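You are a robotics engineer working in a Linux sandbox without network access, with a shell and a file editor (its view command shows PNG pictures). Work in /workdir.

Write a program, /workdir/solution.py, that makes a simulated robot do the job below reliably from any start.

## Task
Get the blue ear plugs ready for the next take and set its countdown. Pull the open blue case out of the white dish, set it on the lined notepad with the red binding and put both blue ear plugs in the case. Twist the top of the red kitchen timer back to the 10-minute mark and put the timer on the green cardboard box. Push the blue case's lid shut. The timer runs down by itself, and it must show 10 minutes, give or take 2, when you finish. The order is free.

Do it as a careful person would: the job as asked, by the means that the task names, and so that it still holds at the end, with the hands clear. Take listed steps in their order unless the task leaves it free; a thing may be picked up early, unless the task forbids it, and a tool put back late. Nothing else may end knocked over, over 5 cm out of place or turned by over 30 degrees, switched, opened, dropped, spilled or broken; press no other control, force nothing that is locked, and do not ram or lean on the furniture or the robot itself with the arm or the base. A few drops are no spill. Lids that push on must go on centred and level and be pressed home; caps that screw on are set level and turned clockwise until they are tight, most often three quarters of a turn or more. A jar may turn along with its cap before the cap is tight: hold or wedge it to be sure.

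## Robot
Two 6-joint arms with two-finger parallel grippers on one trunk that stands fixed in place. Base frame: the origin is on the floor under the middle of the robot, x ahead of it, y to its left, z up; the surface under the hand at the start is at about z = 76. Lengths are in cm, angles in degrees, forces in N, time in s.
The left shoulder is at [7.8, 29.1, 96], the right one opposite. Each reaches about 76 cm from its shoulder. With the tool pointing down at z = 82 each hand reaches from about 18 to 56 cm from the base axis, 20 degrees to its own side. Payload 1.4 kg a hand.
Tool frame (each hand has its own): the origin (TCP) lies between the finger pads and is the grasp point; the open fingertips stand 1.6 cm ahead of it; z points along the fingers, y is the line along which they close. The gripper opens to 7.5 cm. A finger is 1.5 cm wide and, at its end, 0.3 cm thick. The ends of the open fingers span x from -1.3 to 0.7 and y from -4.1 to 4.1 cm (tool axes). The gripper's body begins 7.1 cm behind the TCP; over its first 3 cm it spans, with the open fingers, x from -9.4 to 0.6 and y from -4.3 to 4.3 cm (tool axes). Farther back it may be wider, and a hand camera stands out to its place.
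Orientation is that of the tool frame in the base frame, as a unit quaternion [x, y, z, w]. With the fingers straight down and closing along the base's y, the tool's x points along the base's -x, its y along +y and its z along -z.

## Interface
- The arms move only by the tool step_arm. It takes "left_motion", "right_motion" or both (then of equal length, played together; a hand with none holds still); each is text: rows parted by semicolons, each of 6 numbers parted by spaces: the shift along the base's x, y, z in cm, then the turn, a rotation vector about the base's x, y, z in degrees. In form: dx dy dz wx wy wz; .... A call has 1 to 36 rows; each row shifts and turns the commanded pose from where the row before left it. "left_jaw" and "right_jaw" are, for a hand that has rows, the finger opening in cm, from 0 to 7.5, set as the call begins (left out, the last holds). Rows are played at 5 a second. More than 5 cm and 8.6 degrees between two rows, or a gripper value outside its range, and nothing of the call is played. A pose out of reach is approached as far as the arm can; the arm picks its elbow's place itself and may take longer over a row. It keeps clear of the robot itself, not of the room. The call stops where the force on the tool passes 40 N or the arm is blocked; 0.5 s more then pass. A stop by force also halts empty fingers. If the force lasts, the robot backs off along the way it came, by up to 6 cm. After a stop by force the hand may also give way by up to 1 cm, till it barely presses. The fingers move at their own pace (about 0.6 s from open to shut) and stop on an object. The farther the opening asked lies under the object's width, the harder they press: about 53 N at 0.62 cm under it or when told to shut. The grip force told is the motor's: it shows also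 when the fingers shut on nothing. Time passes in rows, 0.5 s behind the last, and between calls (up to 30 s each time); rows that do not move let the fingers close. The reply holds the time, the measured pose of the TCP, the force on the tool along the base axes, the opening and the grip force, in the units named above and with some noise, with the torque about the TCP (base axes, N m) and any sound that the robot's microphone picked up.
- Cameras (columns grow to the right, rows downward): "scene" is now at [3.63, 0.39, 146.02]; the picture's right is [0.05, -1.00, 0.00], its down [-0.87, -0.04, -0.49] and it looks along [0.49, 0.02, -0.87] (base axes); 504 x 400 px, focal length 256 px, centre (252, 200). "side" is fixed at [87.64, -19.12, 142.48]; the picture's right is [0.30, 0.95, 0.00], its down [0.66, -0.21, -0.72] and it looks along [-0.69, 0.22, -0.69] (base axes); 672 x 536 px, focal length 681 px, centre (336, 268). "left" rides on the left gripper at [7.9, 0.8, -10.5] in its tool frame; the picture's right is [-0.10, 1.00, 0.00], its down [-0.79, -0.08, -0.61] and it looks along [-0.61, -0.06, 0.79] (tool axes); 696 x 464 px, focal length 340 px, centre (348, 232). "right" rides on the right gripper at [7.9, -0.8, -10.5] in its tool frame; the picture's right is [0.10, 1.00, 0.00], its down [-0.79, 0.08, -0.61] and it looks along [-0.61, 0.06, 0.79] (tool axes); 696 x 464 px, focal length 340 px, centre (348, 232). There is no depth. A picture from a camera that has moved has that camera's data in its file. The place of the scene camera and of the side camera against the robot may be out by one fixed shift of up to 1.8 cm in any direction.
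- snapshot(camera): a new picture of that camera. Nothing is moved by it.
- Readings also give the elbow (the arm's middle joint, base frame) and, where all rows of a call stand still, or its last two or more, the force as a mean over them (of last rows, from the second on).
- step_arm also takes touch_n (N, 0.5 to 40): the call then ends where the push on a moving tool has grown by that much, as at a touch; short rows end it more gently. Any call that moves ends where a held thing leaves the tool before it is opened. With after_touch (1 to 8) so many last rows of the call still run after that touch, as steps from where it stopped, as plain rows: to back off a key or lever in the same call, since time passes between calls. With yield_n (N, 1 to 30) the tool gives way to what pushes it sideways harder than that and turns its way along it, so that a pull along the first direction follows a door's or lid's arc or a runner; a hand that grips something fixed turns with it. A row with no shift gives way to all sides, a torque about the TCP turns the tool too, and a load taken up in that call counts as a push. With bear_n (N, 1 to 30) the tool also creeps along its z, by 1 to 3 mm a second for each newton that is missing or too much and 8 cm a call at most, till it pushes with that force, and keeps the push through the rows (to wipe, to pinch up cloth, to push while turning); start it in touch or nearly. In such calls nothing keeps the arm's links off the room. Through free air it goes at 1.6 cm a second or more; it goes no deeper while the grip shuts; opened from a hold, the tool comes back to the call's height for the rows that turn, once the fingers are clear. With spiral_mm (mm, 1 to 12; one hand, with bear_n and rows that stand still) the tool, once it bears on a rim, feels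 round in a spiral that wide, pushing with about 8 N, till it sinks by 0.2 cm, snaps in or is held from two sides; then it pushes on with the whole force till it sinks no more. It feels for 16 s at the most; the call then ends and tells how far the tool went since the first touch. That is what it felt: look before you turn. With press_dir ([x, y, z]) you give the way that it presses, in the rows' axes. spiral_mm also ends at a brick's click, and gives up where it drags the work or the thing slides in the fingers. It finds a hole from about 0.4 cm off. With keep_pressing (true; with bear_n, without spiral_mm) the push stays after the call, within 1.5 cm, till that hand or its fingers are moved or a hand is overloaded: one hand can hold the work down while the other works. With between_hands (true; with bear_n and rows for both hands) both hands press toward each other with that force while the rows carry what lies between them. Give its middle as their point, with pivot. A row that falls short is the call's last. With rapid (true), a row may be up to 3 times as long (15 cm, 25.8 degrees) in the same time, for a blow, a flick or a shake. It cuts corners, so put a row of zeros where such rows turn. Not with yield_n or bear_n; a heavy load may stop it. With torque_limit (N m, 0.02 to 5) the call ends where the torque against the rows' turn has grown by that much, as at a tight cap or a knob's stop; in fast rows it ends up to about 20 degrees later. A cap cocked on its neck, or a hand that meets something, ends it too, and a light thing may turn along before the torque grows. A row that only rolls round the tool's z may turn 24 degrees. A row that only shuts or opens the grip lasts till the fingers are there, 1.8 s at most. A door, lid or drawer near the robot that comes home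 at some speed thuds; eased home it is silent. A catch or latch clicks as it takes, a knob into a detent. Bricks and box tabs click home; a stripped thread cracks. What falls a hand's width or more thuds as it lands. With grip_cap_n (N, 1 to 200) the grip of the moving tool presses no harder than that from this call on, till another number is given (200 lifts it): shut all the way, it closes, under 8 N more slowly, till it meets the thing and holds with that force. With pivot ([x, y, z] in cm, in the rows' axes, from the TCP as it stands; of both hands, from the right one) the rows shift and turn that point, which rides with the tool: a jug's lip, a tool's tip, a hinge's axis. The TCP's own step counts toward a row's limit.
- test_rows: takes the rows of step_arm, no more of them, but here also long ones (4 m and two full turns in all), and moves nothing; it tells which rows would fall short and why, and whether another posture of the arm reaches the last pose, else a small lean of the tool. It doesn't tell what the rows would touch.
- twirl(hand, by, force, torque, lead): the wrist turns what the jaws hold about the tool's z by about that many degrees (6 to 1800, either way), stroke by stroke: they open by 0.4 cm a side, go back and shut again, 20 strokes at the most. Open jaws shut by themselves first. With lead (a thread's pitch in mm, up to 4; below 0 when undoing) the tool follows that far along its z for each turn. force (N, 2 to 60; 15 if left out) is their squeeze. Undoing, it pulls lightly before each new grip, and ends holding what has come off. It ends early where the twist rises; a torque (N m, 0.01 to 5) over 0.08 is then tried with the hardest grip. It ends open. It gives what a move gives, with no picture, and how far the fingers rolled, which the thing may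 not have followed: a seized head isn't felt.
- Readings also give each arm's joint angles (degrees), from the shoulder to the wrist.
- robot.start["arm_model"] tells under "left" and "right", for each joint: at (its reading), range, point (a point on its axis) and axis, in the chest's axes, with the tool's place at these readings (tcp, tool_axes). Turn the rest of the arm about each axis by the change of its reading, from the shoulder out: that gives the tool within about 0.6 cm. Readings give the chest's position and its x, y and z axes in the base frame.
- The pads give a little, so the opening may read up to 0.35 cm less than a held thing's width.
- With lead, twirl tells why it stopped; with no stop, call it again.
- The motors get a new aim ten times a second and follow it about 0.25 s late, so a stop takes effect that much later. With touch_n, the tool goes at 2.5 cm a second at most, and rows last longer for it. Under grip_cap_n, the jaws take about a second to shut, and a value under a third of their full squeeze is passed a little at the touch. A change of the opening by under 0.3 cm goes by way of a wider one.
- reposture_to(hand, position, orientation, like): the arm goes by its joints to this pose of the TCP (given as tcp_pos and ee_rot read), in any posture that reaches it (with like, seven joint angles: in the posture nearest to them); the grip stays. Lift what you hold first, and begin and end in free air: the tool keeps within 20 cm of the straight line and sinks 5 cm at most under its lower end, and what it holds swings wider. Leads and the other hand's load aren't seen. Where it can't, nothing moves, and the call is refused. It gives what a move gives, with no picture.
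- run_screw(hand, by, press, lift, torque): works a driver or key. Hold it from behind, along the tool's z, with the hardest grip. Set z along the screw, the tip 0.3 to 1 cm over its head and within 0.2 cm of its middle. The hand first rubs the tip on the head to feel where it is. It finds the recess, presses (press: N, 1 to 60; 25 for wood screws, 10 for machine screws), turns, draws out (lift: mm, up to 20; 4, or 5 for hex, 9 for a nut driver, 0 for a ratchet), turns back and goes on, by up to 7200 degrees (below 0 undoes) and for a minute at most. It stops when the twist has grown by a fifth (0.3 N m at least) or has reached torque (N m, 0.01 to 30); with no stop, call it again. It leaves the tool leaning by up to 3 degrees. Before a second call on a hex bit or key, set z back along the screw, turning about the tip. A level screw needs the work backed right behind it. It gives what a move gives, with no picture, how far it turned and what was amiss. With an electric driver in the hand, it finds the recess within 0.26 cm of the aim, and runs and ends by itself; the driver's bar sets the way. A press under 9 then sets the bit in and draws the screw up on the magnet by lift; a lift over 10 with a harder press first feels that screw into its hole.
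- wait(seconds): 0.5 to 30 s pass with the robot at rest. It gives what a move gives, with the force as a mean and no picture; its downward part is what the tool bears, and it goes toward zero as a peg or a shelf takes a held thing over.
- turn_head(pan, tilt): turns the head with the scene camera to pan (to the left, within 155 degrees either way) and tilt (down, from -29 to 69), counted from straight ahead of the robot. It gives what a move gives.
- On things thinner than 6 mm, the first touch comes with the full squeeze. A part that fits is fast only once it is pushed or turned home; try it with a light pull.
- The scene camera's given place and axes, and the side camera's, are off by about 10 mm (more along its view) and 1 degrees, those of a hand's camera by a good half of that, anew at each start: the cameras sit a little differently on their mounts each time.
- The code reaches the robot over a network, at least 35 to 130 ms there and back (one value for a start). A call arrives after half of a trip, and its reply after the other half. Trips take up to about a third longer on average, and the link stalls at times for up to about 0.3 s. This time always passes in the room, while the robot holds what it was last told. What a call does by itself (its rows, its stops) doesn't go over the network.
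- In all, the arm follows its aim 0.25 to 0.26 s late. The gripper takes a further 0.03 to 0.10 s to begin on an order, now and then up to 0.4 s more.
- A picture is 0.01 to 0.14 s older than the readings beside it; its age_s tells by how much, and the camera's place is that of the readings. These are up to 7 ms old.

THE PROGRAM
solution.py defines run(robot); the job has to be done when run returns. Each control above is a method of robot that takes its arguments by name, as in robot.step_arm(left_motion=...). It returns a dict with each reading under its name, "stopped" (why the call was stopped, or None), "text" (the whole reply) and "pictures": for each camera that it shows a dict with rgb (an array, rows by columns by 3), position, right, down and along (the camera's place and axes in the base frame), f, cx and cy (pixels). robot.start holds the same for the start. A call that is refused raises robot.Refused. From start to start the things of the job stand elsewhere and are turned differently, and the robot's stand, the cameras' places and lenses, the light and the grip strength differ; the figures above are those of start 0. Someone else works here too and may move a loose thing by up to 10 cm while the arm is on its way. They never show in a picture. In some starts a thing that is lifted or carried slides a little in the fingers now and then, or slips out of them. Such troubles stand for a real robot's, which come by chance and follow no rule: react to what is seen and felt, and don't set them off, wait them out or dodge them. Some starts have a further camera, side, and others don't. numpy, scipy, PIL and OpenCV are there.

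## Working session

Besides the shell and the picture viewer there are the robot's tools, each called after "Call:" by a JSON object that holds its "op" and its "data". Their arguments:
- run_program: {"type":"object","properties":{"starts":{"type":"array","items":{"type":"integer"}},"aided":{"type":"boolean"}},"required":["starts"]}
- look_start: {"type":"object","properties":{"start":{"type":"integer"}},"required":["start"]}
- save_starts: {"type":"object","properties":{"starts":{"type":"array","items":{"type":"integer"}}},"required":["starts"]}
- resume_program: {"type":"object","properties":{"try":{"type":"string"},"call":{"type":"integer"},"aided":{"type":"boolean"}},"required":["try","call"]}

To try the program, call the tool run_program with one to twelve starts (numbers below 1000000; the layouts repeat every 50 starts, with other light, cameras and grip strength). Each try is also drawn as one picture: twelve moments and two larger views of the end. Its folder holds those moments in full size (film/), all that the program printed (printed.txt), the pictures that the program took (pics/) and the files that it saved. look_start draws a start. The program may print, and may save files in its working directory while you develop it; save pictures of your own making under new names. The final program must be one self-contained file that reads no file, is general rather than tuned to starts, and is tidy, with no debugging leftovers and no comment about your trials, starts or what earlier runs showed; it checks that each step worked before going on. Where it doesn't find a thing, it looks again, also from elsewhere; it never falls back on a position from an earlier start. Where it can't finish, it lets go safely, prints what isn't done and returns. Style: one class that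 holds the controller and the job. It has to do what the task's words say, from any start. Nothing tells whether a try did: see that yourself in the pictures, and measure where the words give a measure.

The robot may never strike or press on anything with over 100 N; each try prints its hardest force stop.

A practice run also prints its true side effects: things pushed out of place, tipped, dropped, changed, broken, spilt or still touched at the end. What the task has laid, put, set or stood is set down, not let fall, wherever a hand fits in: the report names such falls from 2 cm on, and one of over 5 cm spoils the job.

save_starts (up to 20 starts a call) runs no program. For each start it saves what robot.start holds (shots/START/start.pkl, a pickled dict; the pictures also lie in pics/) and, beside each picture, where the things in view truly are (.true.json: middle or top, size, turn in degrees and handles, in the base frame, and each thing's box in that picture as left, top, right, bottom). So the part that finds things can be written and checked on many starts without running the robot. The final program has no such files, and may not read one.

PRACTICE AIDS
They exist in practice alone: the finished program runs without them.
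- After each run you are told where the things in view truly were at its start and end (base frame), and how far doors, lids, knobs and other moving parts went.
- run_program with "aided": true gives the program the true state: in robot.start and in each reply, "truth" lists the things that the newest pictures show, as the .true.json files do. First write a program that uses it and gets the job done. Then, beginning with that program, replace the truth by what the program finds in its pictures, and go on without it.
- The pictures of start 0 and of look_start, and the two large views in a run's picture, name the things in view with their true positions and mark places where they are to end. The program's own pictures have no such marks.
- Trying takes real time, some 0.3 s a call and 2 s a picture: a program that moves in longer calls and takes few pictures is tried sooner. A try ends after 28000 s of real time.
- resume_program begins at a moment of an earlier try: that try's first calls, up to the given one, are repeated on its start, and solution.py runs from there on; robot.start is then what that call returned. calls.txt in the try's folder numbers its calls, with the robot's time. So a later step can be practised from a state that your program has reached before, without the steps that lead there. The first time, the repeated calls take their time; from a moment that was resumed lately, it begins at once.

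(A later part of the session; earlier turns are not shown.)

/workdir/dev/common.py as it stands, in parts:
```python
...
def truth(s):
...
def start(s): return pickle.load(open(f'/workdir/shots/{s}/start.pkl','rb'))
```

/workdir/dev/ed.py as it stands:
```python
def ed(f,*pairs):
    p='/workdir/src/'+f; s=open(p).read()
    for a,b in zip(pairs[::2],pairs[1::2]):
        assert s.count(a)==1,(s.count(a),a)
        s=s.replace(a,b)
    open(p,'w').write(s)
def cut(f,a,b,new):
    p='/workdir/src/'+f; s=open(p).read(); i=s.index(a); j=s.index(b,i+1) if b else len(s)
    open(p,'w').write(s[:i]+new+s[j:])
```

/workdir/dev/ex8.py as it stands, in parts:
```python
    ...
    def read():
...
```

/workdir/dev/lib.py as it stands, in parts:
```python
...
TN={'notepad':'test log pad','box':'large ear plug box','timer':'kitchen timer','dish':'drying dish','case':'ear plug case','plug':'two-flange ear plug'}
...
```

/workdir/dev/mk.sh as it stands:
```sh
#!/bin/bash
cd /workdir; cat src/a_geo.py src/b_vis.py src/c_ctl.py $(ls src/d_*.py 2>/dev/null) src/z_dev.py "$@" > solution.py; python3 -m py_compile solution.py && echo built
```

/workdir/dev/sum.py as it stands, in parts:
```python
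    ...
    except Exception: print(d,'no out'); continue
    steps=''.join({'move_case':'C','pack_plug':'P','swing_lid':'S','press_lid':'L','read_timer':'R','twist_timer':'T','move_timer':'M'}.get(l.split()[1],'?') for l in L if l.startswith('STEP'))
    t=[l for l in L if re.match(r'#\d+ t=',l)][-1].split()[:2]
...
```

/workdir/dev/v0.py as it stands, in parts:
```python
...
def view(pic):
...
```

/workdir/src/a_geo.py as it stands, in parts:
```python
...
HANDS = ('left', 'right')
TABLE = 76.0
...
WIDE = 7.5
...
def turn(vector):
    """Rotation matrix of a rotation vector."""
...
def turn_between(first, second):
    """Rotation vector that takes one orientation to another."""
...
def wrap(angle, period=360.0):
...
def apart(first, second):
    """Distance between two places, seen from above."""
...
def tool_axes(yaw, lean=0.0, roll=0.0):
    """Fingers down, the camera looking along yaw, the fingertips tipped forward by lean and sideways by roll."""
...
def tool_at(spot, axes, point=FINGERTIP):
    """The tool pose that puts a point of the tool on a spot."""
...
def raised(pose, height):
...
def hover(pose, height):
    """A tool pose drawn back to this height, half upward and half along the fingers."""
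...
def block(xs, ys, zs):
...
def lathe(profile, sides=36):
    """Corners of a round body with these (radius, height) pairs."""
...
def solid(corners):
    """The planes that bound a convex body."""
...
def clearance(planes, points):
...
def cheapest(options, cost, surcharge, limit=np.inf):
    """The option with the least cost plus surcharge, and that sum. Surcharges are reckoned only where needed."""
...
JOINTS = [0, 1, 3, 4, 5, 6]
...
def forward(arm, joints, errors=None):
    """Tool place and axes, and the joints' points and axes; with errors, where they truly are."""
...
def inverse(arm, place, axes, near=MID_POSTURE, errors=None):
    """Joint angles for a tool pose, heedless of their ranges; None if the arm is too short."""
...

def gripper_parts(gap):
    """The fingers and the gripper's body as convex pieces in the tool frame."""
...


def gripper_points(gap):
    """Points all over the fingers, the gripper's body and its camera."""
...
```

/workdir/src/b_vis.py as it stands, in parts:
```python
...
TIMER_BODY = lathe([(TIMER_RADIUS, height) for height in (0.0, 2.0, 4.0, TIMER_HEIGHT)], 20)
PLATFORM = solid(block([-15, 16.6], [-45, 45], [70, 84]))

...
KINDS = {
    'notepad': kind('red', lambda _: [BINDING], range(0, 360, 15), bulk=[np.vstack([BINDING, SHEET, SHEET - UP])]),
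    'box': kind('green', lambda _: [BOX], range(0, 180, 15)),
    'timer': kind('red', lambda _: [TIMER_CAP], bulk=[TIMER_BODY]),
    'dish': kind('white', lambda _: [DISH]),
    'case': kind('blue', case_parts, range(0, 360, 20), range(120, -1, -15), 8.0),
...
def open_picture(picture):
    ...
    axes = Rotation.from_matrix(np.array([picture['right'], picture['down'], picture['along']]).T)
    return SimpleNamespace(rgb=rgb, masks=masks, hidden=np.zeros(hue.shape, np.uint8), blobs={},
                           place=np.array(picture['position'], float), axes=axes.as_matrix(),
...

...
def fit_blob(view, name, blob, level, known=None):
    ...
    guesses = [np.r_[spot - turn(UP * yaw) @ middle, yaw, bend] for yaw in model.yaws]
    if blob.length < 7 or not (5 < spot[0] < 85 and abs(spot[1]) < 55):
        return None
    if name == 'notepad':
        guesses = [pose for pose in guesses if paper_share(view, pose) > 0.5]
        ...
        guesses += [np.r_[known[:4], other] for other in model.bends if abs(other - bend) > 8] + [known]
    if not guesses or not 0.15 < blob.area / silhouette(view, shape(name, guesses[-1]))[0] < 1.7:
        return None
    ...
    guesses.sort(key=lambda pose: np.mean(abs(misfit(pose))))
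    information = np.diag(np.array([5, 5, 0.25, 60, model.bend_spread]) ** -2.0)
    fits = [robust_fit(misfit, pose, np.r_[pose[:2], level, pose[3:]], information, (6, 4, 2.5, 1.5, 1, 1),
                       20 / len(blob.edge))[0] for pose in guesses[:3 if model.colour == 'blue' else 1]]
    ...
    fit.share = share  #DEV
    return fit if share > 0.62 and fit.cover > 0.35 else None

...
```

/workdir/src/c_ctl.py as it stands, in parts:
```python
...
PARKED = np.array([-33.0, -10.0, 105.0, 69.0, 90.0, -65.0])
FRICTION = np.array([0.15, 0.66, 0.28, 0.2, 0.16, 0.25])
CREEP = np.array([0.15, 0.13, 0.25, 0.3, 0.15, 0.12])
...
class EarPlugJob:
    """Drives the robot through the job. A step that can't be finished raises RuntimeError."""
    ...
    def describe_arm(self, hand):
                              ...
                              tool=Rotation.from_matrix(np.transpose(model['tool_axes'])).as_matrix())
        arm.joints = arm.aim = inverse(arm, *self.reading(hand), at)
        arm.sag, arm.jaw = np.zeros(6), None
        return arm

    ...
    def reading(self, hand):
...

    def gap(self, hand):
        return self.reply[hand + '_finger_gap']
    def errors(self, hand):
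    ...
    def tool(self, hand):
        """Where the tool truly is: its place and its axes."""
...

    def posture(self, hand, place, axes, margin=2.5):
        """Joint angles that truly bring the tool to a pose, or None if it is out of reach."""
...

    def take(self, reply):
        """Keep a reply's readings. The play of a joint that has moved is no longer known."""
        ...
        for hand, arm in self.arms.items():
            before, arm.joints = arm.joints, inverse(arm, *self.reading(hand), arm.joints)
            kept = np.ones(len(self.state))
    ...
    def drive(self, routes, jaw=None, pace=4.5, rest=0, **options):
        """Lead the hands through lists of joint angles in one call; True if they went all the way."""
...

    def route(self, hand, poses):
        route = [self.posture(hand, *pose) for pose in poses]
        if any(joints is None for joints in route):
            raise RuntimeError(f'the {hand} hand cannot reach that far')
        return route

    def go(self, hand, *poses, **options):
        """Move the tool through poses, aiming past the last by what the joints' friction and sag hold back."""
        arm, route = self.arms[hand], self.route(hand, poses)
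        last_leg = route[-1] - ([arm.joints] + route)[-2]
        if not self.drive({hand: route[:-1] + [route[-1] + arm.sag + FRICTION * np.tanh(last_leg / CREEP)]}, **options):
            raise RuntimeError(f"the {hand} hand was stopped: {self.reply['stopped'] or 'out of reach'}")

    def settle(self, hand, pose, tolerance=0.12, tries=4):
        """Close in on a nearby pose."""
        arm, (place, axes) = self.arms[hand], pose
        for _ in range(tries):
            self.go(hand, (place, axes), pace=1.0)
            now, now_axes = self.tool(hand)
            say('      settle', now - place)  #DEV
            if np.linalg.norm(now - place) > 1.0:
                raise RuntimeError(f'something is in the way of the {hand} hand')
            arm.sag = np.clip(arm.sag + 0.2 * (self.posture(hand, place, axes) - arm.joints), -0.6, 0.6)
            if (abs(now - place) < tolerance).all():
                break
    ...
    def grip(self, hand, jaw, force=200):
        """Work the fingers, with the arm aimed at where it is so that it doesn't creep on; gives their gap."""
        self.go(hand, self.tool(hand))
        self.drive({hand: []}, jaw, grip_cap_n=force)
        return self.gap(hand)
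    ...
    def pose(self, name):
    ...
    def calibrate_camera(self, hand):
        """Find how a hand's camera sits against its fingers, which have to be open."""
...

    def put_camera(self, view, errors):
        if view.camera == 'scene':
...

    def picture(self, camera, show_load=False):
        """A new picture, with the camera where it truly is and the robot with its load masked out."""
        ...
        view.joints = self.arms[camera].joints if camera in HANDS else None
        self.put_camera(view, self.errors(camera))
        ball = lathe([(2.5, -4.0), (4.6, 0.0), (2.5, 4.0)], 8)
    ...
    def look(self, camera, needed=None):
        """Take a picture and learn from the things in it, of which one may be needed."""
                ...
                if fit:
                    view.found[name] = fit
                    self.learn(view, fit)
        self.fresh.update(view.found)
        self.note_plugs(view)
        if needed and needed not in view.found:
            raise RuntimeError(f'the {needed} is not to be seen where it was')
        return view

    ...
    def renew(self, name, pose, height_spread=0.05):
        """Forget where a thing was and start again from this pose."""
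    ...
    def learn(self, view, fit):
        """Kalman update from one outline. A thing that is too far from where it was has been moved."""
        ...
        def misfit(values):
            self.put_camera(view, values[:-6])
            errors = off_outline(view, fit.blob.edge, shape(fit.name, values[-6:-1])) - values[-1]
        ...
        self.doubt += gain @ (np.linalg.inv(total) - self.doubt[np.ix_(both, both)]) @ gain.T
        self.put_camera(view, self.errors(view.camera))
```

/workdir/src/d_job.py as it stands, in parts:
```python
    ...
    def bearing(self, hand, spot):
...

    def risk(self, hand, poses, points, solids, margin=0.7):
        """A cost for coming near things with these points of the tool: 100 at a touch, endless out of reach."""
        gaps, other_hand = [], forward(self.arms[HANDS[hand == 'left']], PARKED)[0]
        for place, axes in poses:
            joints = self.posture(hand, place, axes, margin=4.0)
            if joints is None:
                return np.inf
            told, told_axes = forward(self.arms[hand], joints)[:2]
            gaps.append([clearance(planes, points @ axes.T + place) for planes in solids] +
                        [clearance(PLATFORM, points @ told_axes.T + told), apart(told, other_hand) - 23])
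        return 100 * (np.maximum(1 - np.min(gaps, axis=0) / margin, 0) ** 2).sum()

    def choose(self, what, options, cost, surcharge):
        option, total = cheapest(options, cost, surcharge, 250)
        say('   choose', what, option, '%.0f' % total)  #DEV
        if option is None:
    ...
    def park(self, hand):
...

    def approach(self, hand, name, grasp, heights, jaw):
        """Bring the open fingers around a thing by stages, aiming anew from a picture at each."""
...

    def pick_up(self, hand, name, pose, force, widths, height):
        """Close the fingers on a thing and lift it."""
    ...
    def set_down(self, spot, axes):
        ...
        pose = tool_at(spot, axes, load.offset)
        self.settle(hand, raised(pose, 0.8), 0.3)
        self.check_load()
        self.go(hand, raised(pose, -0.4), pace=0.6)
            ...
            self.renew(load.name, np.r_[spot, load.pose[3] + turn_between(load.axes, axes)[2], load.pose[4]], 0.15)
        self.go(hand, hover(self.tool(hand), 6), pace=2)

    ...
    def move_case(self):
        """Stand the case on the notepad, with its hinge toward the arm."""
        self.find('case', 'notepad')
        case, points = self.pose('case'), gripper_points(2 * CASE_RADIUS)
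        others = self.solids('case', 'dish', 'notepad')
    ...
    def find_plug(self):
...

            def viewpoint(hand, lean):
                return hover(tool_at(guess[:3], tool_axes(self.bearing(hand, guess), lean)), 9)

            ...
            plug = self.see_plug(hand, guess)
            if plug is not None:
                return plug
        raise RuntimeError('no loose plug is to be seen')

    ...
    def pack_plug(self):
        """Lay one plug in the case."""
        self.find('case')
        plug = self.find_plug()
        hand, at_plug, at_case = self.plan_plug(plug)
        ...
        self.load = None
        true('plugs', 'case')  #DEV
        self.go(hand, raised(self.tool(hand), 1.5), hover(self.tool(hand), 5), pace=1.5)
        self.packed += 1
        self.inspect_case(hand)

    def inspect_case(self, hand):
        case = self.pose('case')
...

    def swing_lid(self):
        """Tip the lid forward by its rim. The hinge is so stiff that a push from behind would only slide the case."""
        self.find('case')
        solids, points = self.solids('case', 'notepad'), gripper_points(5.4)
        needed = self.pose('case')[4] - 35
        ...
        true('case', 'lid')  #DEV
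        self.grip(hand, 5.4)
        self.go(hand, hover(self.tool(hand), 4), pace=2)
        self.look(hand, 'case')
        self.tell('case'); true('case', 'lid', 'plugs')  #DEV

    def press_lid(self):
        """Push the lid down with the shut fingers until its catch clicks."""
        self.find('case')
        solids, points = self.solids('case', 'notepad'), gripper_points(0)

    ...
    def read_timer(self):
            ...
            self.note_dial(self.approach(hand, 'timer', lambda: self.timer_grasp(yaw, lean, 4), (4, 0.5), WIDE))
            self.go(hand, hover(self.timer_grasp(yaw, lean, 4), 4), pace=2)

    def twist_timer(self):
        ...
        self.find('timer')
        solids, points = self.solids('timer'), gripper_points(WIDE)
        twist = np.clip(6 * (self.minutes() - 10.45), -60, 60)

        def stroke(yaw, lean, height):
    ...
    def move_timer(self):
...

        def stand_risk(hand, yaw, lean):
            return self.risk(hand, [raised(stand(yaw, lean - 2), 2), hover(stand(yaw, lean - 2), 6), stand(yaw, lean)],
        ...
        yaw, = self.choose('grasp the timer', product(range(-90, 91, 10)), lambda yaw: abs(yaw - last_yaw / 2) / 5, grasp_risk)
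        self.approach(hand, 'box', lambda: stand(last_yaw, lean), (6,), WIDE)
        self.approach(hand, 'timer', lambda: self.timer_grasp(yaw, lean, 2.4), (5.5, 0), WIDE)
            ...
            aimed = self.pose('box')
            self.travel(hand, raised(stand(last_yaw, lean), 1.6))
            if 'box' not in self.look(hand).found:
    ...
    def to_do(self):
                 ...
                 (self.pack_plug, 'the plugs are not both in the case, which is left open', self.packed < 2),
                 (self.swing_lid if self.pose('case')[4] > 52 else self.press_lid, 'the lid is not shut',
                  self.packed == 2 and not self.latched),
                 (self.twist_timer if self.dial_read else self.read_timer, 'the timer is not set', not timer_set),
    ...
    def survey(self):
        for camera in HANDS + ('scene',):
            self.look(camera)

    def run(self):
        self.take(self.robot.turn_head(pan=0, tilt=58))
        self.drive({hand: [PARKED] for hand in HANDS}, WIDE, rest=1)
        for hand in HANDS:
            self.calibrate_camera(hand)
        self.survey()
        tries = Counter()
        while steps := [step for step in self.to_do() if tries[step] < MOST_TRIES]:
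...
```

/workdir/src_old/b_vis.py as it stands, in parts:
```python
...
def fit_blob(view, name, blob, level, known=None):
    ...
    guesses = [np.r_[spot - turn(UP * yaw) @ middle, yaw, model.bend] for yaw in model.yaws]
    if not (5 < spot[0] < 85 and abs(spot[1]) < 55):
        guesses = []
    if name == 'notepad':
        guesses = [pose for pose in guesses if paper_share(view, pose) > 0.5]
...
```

```bash
cd /workdir/dev; cp -r ../src ../src_016; python3 - <<'E'
from ed import *
ed('b_vis.py',
"PLATFORM = solid(block([-15, 16.6], [-45, 45], [70, 84]))",
"""ROBOT_BODY = [solid(block([-15, 16.2], [-45, 45], [70, 86.5]))] + [
    solid(lathe([(6.7, 80), (6.7, 100)], 12) + [6, y, 0]) for y in (30, -30)]""",
"hidden=np.zeros(hue.shape, np.uint8), blobs={},","hidden=np.zeros(hue.shape, np.uint8), blobs={}, variants=[],",
"""    if blob.length < 7 or not (5 < spot[0] < 85 and abs(spot[1]) < 55):
        return None
    if name == 'notepad':""","""    if not (5 < spot[0] < 85 and abs(spot[1]) < 55):
        guesses = []
    if name == 'notepad':""",
"""    if not guesses or not 0.15 <""","""    if blob.length < 7 or not guesses or not 0.15 <""",
"""    information = np.diag(np.array([5, 5, 0.25, 60, model.bend_spread]) ** -2.0)
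""","""    seen = (guesses[0][:3] - view.place) @ view.axes
    slack = np.linalg.norm([0.25] + [(place + axes @ seen - guesses[0][:3])[2] for place, axes in view.variants])
    information = np.diag(np.array([5, 5, slack, 60, model.bend_spread]) ** -2.0)
""",
"    return fit if share > 0.62 and fit.cover > 0.35 else None",
"    return fit if share > 0.62 and fit.cover > 0.35 and abs(pose[2] - level) < 1 + 3 * slack else None")
ed('c_ctl.py',
"""        arm.joints = arm.aim = inverse(arm, *self.reading(hand), at)
        arm.sag, arm.jaw = np.zeros(6), None
""","""        arm.joints = arm.aim = self.joints(hand, arm)
        arm.sag, arm.jaw, arm.barred = np.zeros(6), None, []
""",
"""    def gap(self, hand):""","""    def joints(self, hand, arm):
        \"\"\"The joint angles, made finer by the reading of the tool's pose.\"\"\"
        return inverse(arm, *self.reading(hand), np.array(self.reply[hand + '_joint angles'])[JOINTS])

    def gap(self, hand):""",
"before, arm.joints = arm.joints, inverse(arm, *self.reading(hand), arm.joints)","before, arm.joints = arm.joints, self.joints(hand, arm)",
)
cut('c_ctl.py',"    def posture(self","    def take(self",'''    def posture(self, hand, place, axes):
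        """Joint angles that truly bring the tool to a pose, or None if it is out of reach."""
        joints = inverse(self.arms[hand], place, axes, errors=self.errors(hand))
        return None if joints is None or leeway(self.arms[hand], wrap(joints)) < 0 else wrap(joints)

''')
ed('a_geo.py',"def gripper_parts(gap):",'''def leeway(arm, joints):
    """How far the joints are from the ends of their ranges and the elbow from being stretched."""
    return min((joints - arm.ranges[:, 0]).min() - 1.5, (arm.ranges[:, 1] - joints).min() - 1.5, (joints[2] - 22) / 3)


def gripper_parts(gap):''')
cut('c_ctl.py',"    def route(self","    def settle(self",'''    def route(self, hand, poses):
        route = [self.posture(hand, *pose) for pose in poses]
        if any(joints is None for joints in route):
            raise self.blocked(hand, poses[-1], 'it cannot reach that far')
        return route

    def blocked(self, hand, pose, reason):
        """Keep later plans away from a pose that the hand did not get to."""
        self.arms[hand].barred.append(pose)
        return RuntimeError(f'the {hand} hand did not get there: {reason}')

    def go(self, hand, *poses, **options):
        """Move the tool through poses, aiming past the last by what the joints' friction and sag hold back."""
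        arm, route = self.arms[hand], self.route(hand, poses)
        last_leg = route[-1] - ([arm.joints] + route)[-2]
        if not self.drive({hand: route[:-1] + [route[-1] + arm.sag + FRICTION * np.tanh(last_leg / CREEP)]}, **options):
            raise self.blocked(hand, self.tool(hand), self.reply['stopped'] or 'it fell short')

    def withdraw(self, hand, height):
        """Draw the fingers back from a thing, as far as the arm can."""
        poses = [hover(self.tool(hand), share * height) for share in (0.25, 0.5, 0.75, 1.0)]
        self.go(hand, *[pose for pose in poses if self.posture(hand, *pose) is not None] or poses, pace=2)

''')
ed('c_ctl.py',"raise RuntimeError(f'something is in the way of the {hand} hand')","raise self.blocked(hand, pose, 'something is in its way')",
"""        self.go(hand, self.tool(hand))
        self.drive""","""        self.drive({hand: [self.arms[hand].joints + self.arms[hand].sag]})
        self.drive""")
cut('c_ctl.py',"    def put_camera(self","    def picture(self",'''    def camera_pose(self, view, errors):
        if view.camera == 'scene':
            return view.told[0] + errors[:3], turn(errors[3:]) @ view.told[1]
        arm = self.arms[view.camera]
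        place, axes = forward(arm, view.joints, errors)[:2]
        return place + axes @ arm.mount[0], axes @ arm.mount[1]

    def put_camera(self, view):
        """Give a picture its camera's most likely pose, and the variants of it that span the doubt."""
        slot = self.slots[view.camera]
        steps = np.linalg.cholesky(self.doubt[np.ix_(slot, slot)]).T
        view.variants = [self.camera_pose(view, self.state[slot] + step) for step in steps]
        view.place, view.axes = self.camera_pose(view, self.state[slot])

''')
ed('c_ctl.py',"self.put_camera(view, self.errors(camera))","self.put_camera(view)",
"self.put_camera(view, values[:-6])","view.place, view.axes = self.camera_pose(view, values[:-6])",
"self.put_camera(view, self.errors(view.camera))","self.put_camera(view)")
cut('d_job.py',"    def risk(self","    def choose(self",'''    def risk(self, hand, poses, points, solids, margin=0.7):
        """A cost for coming near things with these points of the tool: 100 at a touch, endless out of reach."""
        arm, other_hand, room = self.arms[hand], forward(self.arms[HANDS[hand == 'left']], PARKED)[0], []
        for place, axes in poses:
            joints = self.posture(hand, place, axes)
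            if joints is None:
                return np.inf
            told, told_axes = forward(arm, joints)[:2]
            room.append([clearance(planes, points @ axes.T + place) / margin for planes in solids] +
                        [clearance(planes, points @ told_axes.T + told) / margin for planes in ROBOT_BODY] +
                        [np.linalg.norm(place - p) / 8 + np.linalg.norm(axes - a) for p, a in arm.barred] +
                        [apart(told, other_hand) - 23, leeway(arm, joints) / 8])
        return 100 * (np.maximum(1 - np.min(room, axis=0), 0) ** 2).sum()

''')
E
cat > t_survey.py <<'E'
import sys
from lib import *
src=''.join(open(f'/workdir/src/{f}.py').read() for f in ('c_ctl','d_job','z_dev'))
bp=print
exec(compile(src,'job','exec')); print=bp
class Fake:
    Refused=KeyError
    def __init__(s,n): s.start=start(n)
    def snapshot(s,camera): return s.start
def surveyed(n,order=('left','right','scene')):
    job=EarPlugJob(Fake(n))
    for h in HANDS: job.calibrate_camera(h)
    return job,[job.look(c) for c in order]
if __name__=='__main__':
  for n in range(int(sys.argv[1]),int(sys.argv[2])):
    DEV.cur=[]; job,V=surveyed(n); T={t['name']:t for t in truth(n) if t['centre'][0]<74}
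    err={k:apart(job.pose(k),T[TN[k]]['centre']) for k in job.known if TN[k] in T}
    print(n,'|'.join(''.join(k[0] for k in v.found) for v in V),'maxerr %.1f'%max(err.values()),'miss',[k for k in KINDS if k not in job.known and k!='plug'],[c for c in DEV.cur if int(c.split('(')[1][:-1])>12],
      'caseyaw',[(v.camera[0],v.found['case'].blob.length,round(wrap(v.found['case'].pose[3]-T[TN['case']]['yaw']+90))) for v in V if 'case' in v.found])
E
python3 t_survey.py 0 20 > /tmp/a & python3 t_survey.py 20 40 > /tmp/b; wait; cat /tmp/a /tmp/b | tr -d "',"
```

```text
0 ntdc|nbt|nbtc maxerr 1.0 miss [] [] caseyaw [(l 83 -3) (s 28 -7)]
1 ntdc|nbt|nbdc maxerr 0.8 miss [] [] caseyaw [(l 77 -8) (s 30 -21)]
2 nbtdc|nbtdc|t maxerr 0.7 miss [] [] caseyaw [(l 81 0) (r 130 -6)]
3 nc|t|nbtc maxerr 0.5 miss [dish] [] caseyaw [(l 87 -16) (s 26 -23)]
4 ntdc|nbt|nbdc maxerr 0.7 miss [] [] caseyaw [(l 84 -5) (s 30 3)]
5 nc|nbt|ndc maxerr 1.1 miss [] [] caseyaw [(l 105 3) (s 29 11)]
6 ntdc|nbt|nbc maxerr 0.4 miss [] [] caseyaw [(l 87 -5) (s 26 10)]
7 nc|nbt|nbdc maxerr 1.9 miss [] [not(13)] caseyaw [(l 90 -7) (s 29 -41)]
8 nbc|nbtc|nbtc maxerr 0.5 miss [dish] [] caseyaw [(l 93 3) (r 78 -15) (s 32 -16)]
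9 ntdc|nbtd|nc maxerr 1.0 miss [] [] caseyaw [(l 84 -1) (s 27 10)]
10 nbtdc|nt|nc maxerr 1.4 miss [] [] caseyaw [(l 80 -2) (s 21 13)]
11 ntdc|nbt|nc maxerr 0.7 miss [] [] caseyaw [(l 83 -5) (s 30 1)]
12 ntdc|bt|dc maxerr 1.5 miss [] [] caseyaw [(l 80 1) (s 20 -23)]
13 ntdc|nbt|n maxerr 0.6 miss [] [] caseyaw [(l 77 -1)]
14 nbtdc|nbt|ndc maxerr 0.8 miss [] [] caseyaw [(l 78 39) (s 27 35)]
15 ntdc|nbtc|nbtc maxerr 0.5 miss [] [] caseyaw [(l 102 -3) (r 87 0) (s 31 7)]
16 nbtdc|nbt| maxerr 1.1 miss [] [] caseyaw [(l 74 -8)]
17 nbtdc|nbt|ndc maxerr 0.6 miss [] [] caseyaw [(l 70 -7) (s 31 1)]
18 ntdc|nbt|nbc maxerr 0.8 miss [] [] caseyaw [(l 80 -6) (s 27 11)]
19 ntdc|nbt|nc maxerr 0.7 miss [] [] caseyaw [(l 93 -3) (s 26 4)]
20 nbtc|nbt|nc maxerr 0.9 miss [dish] [] caseyaw [(l 63 -18) (s 30 -15)]
21 nbtdc|nbd|dc maxerr 0.9 miss [] [] caseyaw [(l 89 -5) (s 24 0)]
22 nbtdc|nbt|nc maxerr 1.1 miss [] [] caseyaw [(l 95 -5) (s 22 -1)]
23 nbtdc|nbt|nc maxerr 1.0 miss [] [] caseyaw [(l 93 -3) (s 26 -47)]
24 nbc|nbt|ndc maxerr 0.5 miss [] [] caseyaw [(l 68 1) (s 28 -1)]
25 nbd|nbt|ndc maxerr 0.5 miss [] [] caseyaw [(s 27 40)]
26 nbtc|nbt|ndc maxerr 1.2 miss [] [] caseyaw [(l 110 -1) (s 25 -16)]
27 n|t|dc maxerr 0.8 miss [box] [] caseyaw [(s 20 76)]
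28 ntdc|c|ndc maxerr 1.6 miss [box] [] caseyaw [(l 83 -3) (r 49 16) (s 20 37)]
29 ntdc|nt|dc maxerr 0.8 miss [box] [] caseyaw [(l 86 -2) (s 26 6)]
30 nbtdc|nbt|ndc maxerr 0.8 miss [] [] caseyaw [(l 93 -6) (s 18 -11)]
31 nbtdc|nt|ndc maxerr 0.4 miss [] [] caseyaw [(l 78 -7) (s 21 -6)]
32 dc|nbtdc|nbtdc maxerr 1.7 miss [] [] caseyaw [(l 153 1) (r 121 -9) (s 25 6)]
33 ntdc|nbt|b maxerr 0.3 miss [] [] caseyaw [(l 82 -2)]
34 ntdc|nbt|d maxerr 1.2 miss [] [] caseyaw [(l 71 -3)]
35 nbtdc|nt|c maxerr 3.2 miss [] [] caseyaw [(l 82 -11) (s 25 -25)]
36 btdc|nbt|ndc maxerr 1.0 miss [] [] caseyaw [(l 109 -3) (s 33 16)]
37 nb|nbt|nc maxerr 0.3 miss [dish] [] caseyaw [(s 26 -23)]
38 |nt|ntdc maxerr 0.7 miss [box] [] caseyaw [(s 26 -35)]
39 dc|nbt|dc maxerr 1.4 miss [] [] caseyaw [(l 97 3) (s 29 8)]
```

```bash
cd /workdir/dev; python3 - <<'E'
from ed import *
ed('c_ctl.py',"""                if fit:
                    view.found[name] = fit
                    self.learn(view, fit)
""","""                if fit:
                    view.found[name] = fit
                    if name != 'case' or fit.blob.length > 130:
                        self.learn(view, fit)
                    elif name not in self.known or apart(fit.pose, self.pose(name)) > 3:
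                        self.renew(name, fit.pose, 0.3)
""")
cut('d_job.py',"    def approach(self","    def pick_up(self",'''    def visit(self, spot):
        """Bring a hand to where its camera sees a spot from close by; gives that hand."""
        solids, points = self.solids(), gripper_points(WIDE)

        def viewpoint(hand, skew, lean, height):
            return hover(tool_at(spot, tool_axes(self.bearing(hand, spot) + skew, lean)), height)

        option = self.choose(
            'take a close look', product(HANDS, (0, 30, -30), range(-16, 50, 8), (9, 13)),
            lambda hand, skew, lean, height: (abs(skew) / 3 + abs(lean) + height + apart(spot, self.tool(hand)[0]) / 3 +
                                              apart(spot, self.arms[hand].points[0]) / 2),
            lambda *option: self.risk(option[0], [viewpoint(*option)], points, solids, 1.5))
        self.travel(option[0], viewpoint(*option), WIDE)
        return option[0]

    def find_case(self):
        """The case's pose. Only a close picture tells how it is turned."""
        self.find('case')
        if self.doubt.diagonal()[self.slots['case'][3]] > 10 ** 2:
            self.look(self.visit(self.pose('case')[:3]), 'case')
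        return self.pose('case')

    def approach(self, hand, name, grasp, heights, jaw):
        """Bring the open fingers around a thing by stages, aiming anew from a picture at each."""
        for height in heights:
            place, axes = grasp()
            if height == heights[0]:
                self.travel(hand, hover((place, axes), height), jaw)
            else:
                self.settle(hand, hover((place, axes), height), 0.15 + height / 10)
            view = self.look(hand, name)
            if apart(grasp()[0], place) > (2.5 if height else 0.5) or np.linalg.norm(turn_between(grasp()[1], axes)) > 15:
                raise RuntimeError(f'the {name} is no longer where it was')
        return view

''')
ed('d_job.py',"""        self.settle(hand, raised(pose, 0.8), 0.3)
""","""        self.go(hand, raised(pose, 0.9), pace=1)
""",
"self.go(hand, hover(self.tool(hand), 6), pace=2)","self.withdraw(hand, 6)",
"""        self.find('case', 'notepad')
        case, points = self.pose('case'), gripper""","""        self.find('notepad')
        case, points = self.find_case(), gripper""",
"""        self.find('case')
        plug = self.find_plug()""","""        self.find_case()
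        plug = self.find_plug()""",
"""        true('plugs', 'case')  #DEV
        self.go(hand, raised(self.tool(hand), 1.5), hover(self.tool(hand), 5), pace=1.5)
        self.packed += 1
""","""        self.packed += 1
        true('plugs', 'case')  #DEV
        self.withdraw(hand, 5)
""",
"""would only slide the case.\"\"\"
        self.find('case')
""","""would only slide the case.\"\"\"
""",
"""catch clicks.\"\"\"
        self.find('case')
""","""catch clicks.\"\"\"
""",
"""        self.grip(hand, 5.4)
        self.go(hand, hover(self.tool(hand), 4), pace=2)
""","""        self.grip(hand, 5.4)
        self.withdraw(hand, 4)
""",
"""            self.go(hand, hover(self.timer_grasp(yaw, lean, 4), 4), pace=2)
""","""            self.withdraw(hand, 3.5)
""",
"""        self.go(hand, hover(self.tool(hand), 4), pace=2)

    def move_timer""","""        self.withdraw(hand, 4)

    def move_timer""",
"""    def swing_lid(self):""","""    def shut_lid(self):
        if self.find_case()[4] > 52:
            self.swing_lid()
        else:
            self.press_lid()

    def swing_lid(self):""",
"""                 (self.swing_lid if self.pose('case')[4] > 52 else self.press_lid, 'the lid is not shut',
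                  self.packed == 2 and not self.latched),""","""                 (self.shut_lid, 'the lid is not shut', self.packed == 2 and not self.latched),""",
"""        self.drive({hand: [PARKED] for hand in HANDS}, WIDE, rest=1)
        for hand in HANDS:
            self.calibrate_camera(hand)
        self.survey()
""","""        self.drive({hand: [] for hand in HANDS}, WIDE, rest=3)
        for hand in HANDS:
            self.calibrate_camera(hand)
        self.survey()
""",
"""        for camera in HANDS + ('scene',):
            self.look(camera)
""","""        \"\"\"Look with both hands, then take them out of the scene camera's way.\"\"\"
        for hand in HANDS:
            self.look(hand)
            self.park(hand)
        self.look('scene')
""",
"""                    for hand in HANDS:
                        self.park(hand)
                    self.survey()""","""                    self.survey()""")
cut('d_job.py',"""
            def viewpoint(hand, lean):""","""            if plug is not None:
                return plug
        raise""","""            plug = self.see_plug(self.visit(guess[:3]), guess)
""")
cut('d_job.py',"        def stand_risk(hand","        self.approach(hand, 'box'",'''        def grasp_risk(hand, yaw, lean):
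            pose = self.timer_grasp(yaw, lean, 2.4)
            return self.risk(hand, [pose, raised(pose, 4), hover(pose, 6)], points, solids)

        def pair_risk(hand, last_yaw, lean):
            if (hand, lean) not in grasps:
                grasps[hand, lean] = cheapest(
                    product(range(-90, 91, 10)), lambda yaw: abs(yaw - self.bearing(hand, self.pose('timer')) / 2) / 5,
                    lambda yaw: grasp_risk(hand, yaw, lean))
            pose = stand(last_yaw, lean)
            return grasps[hand, lean][1] + self.risk(hand, [pose, raised(pose, 2.4), hover(pose, 6)], points, solids)

        hand, last_yaw, lean = self.choose(
            'take the timer to the box', product(HANDS, range(-60, 61, 10), range(10, 56, 4)),
            lambda hand, yaw, lean: lean + abs(yaw - self.bearing(hand, self.pose('box'))) / 5, pair_risk)
        yaw, = grasps[hand, lean][0]
''')
ed('d_job.py',"""        solids, points = self.solids('timer'), gripper_points(WIDE)

        def stand(""","""        solids, points, grasps = self.solids('timer') + [TABLE_TOP], gripper_points(WIDE), {}

        def stand(""",
"self.travel(hand, raised(stand(last_yaw, lean), 1.6))","self.travel(hand, raised(stand(last_yaw, lean), 2.0))")
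ed('b_vis.py',"ROBOT_BODY = [","TABLE_TOP = np.array([[0.0, 0.0, 1.0, -TABLE]])\nROBOT_BODY = [")
ed('../dev/sum.py',"'press_lid':'L'","'press_lid':'L','shut_lid':'L'")
E
./mk.sh; grep -n "def find_plug" -A14 ../src/d_job.py
```

```text
built
229:    def find_plug(self):
230-        """The pose of a loose plug, as seen from close by."""
231-        lookouts = self.lookouts()
232-        while self.loose_plugs or any(self.loose_plugs for _ in lookouts):
233-            guess = self.loose_plugs.pop(0)
234-            plug = self.see_plug(self.visit(guess[:3]), guess)
235-            if plug is not None:
236-                return plug
237-        raise RuntimeError('no loose plug is to be seen')
238-
239-    def plug_grasp(self, plug, skew, lean, roll):
240-        """The fingers around a plug's flanges, their lowest corner just off the ground."""
241-        axes = tool_axes(plug[3] + skew, lean, roll)
242-        spot = plug[:3] + 0.1 * heading(plug[3])
243-        place = tool_at(spot, axes, FINGERTIP + [lean / 100, 0, -0.4])[0]
```

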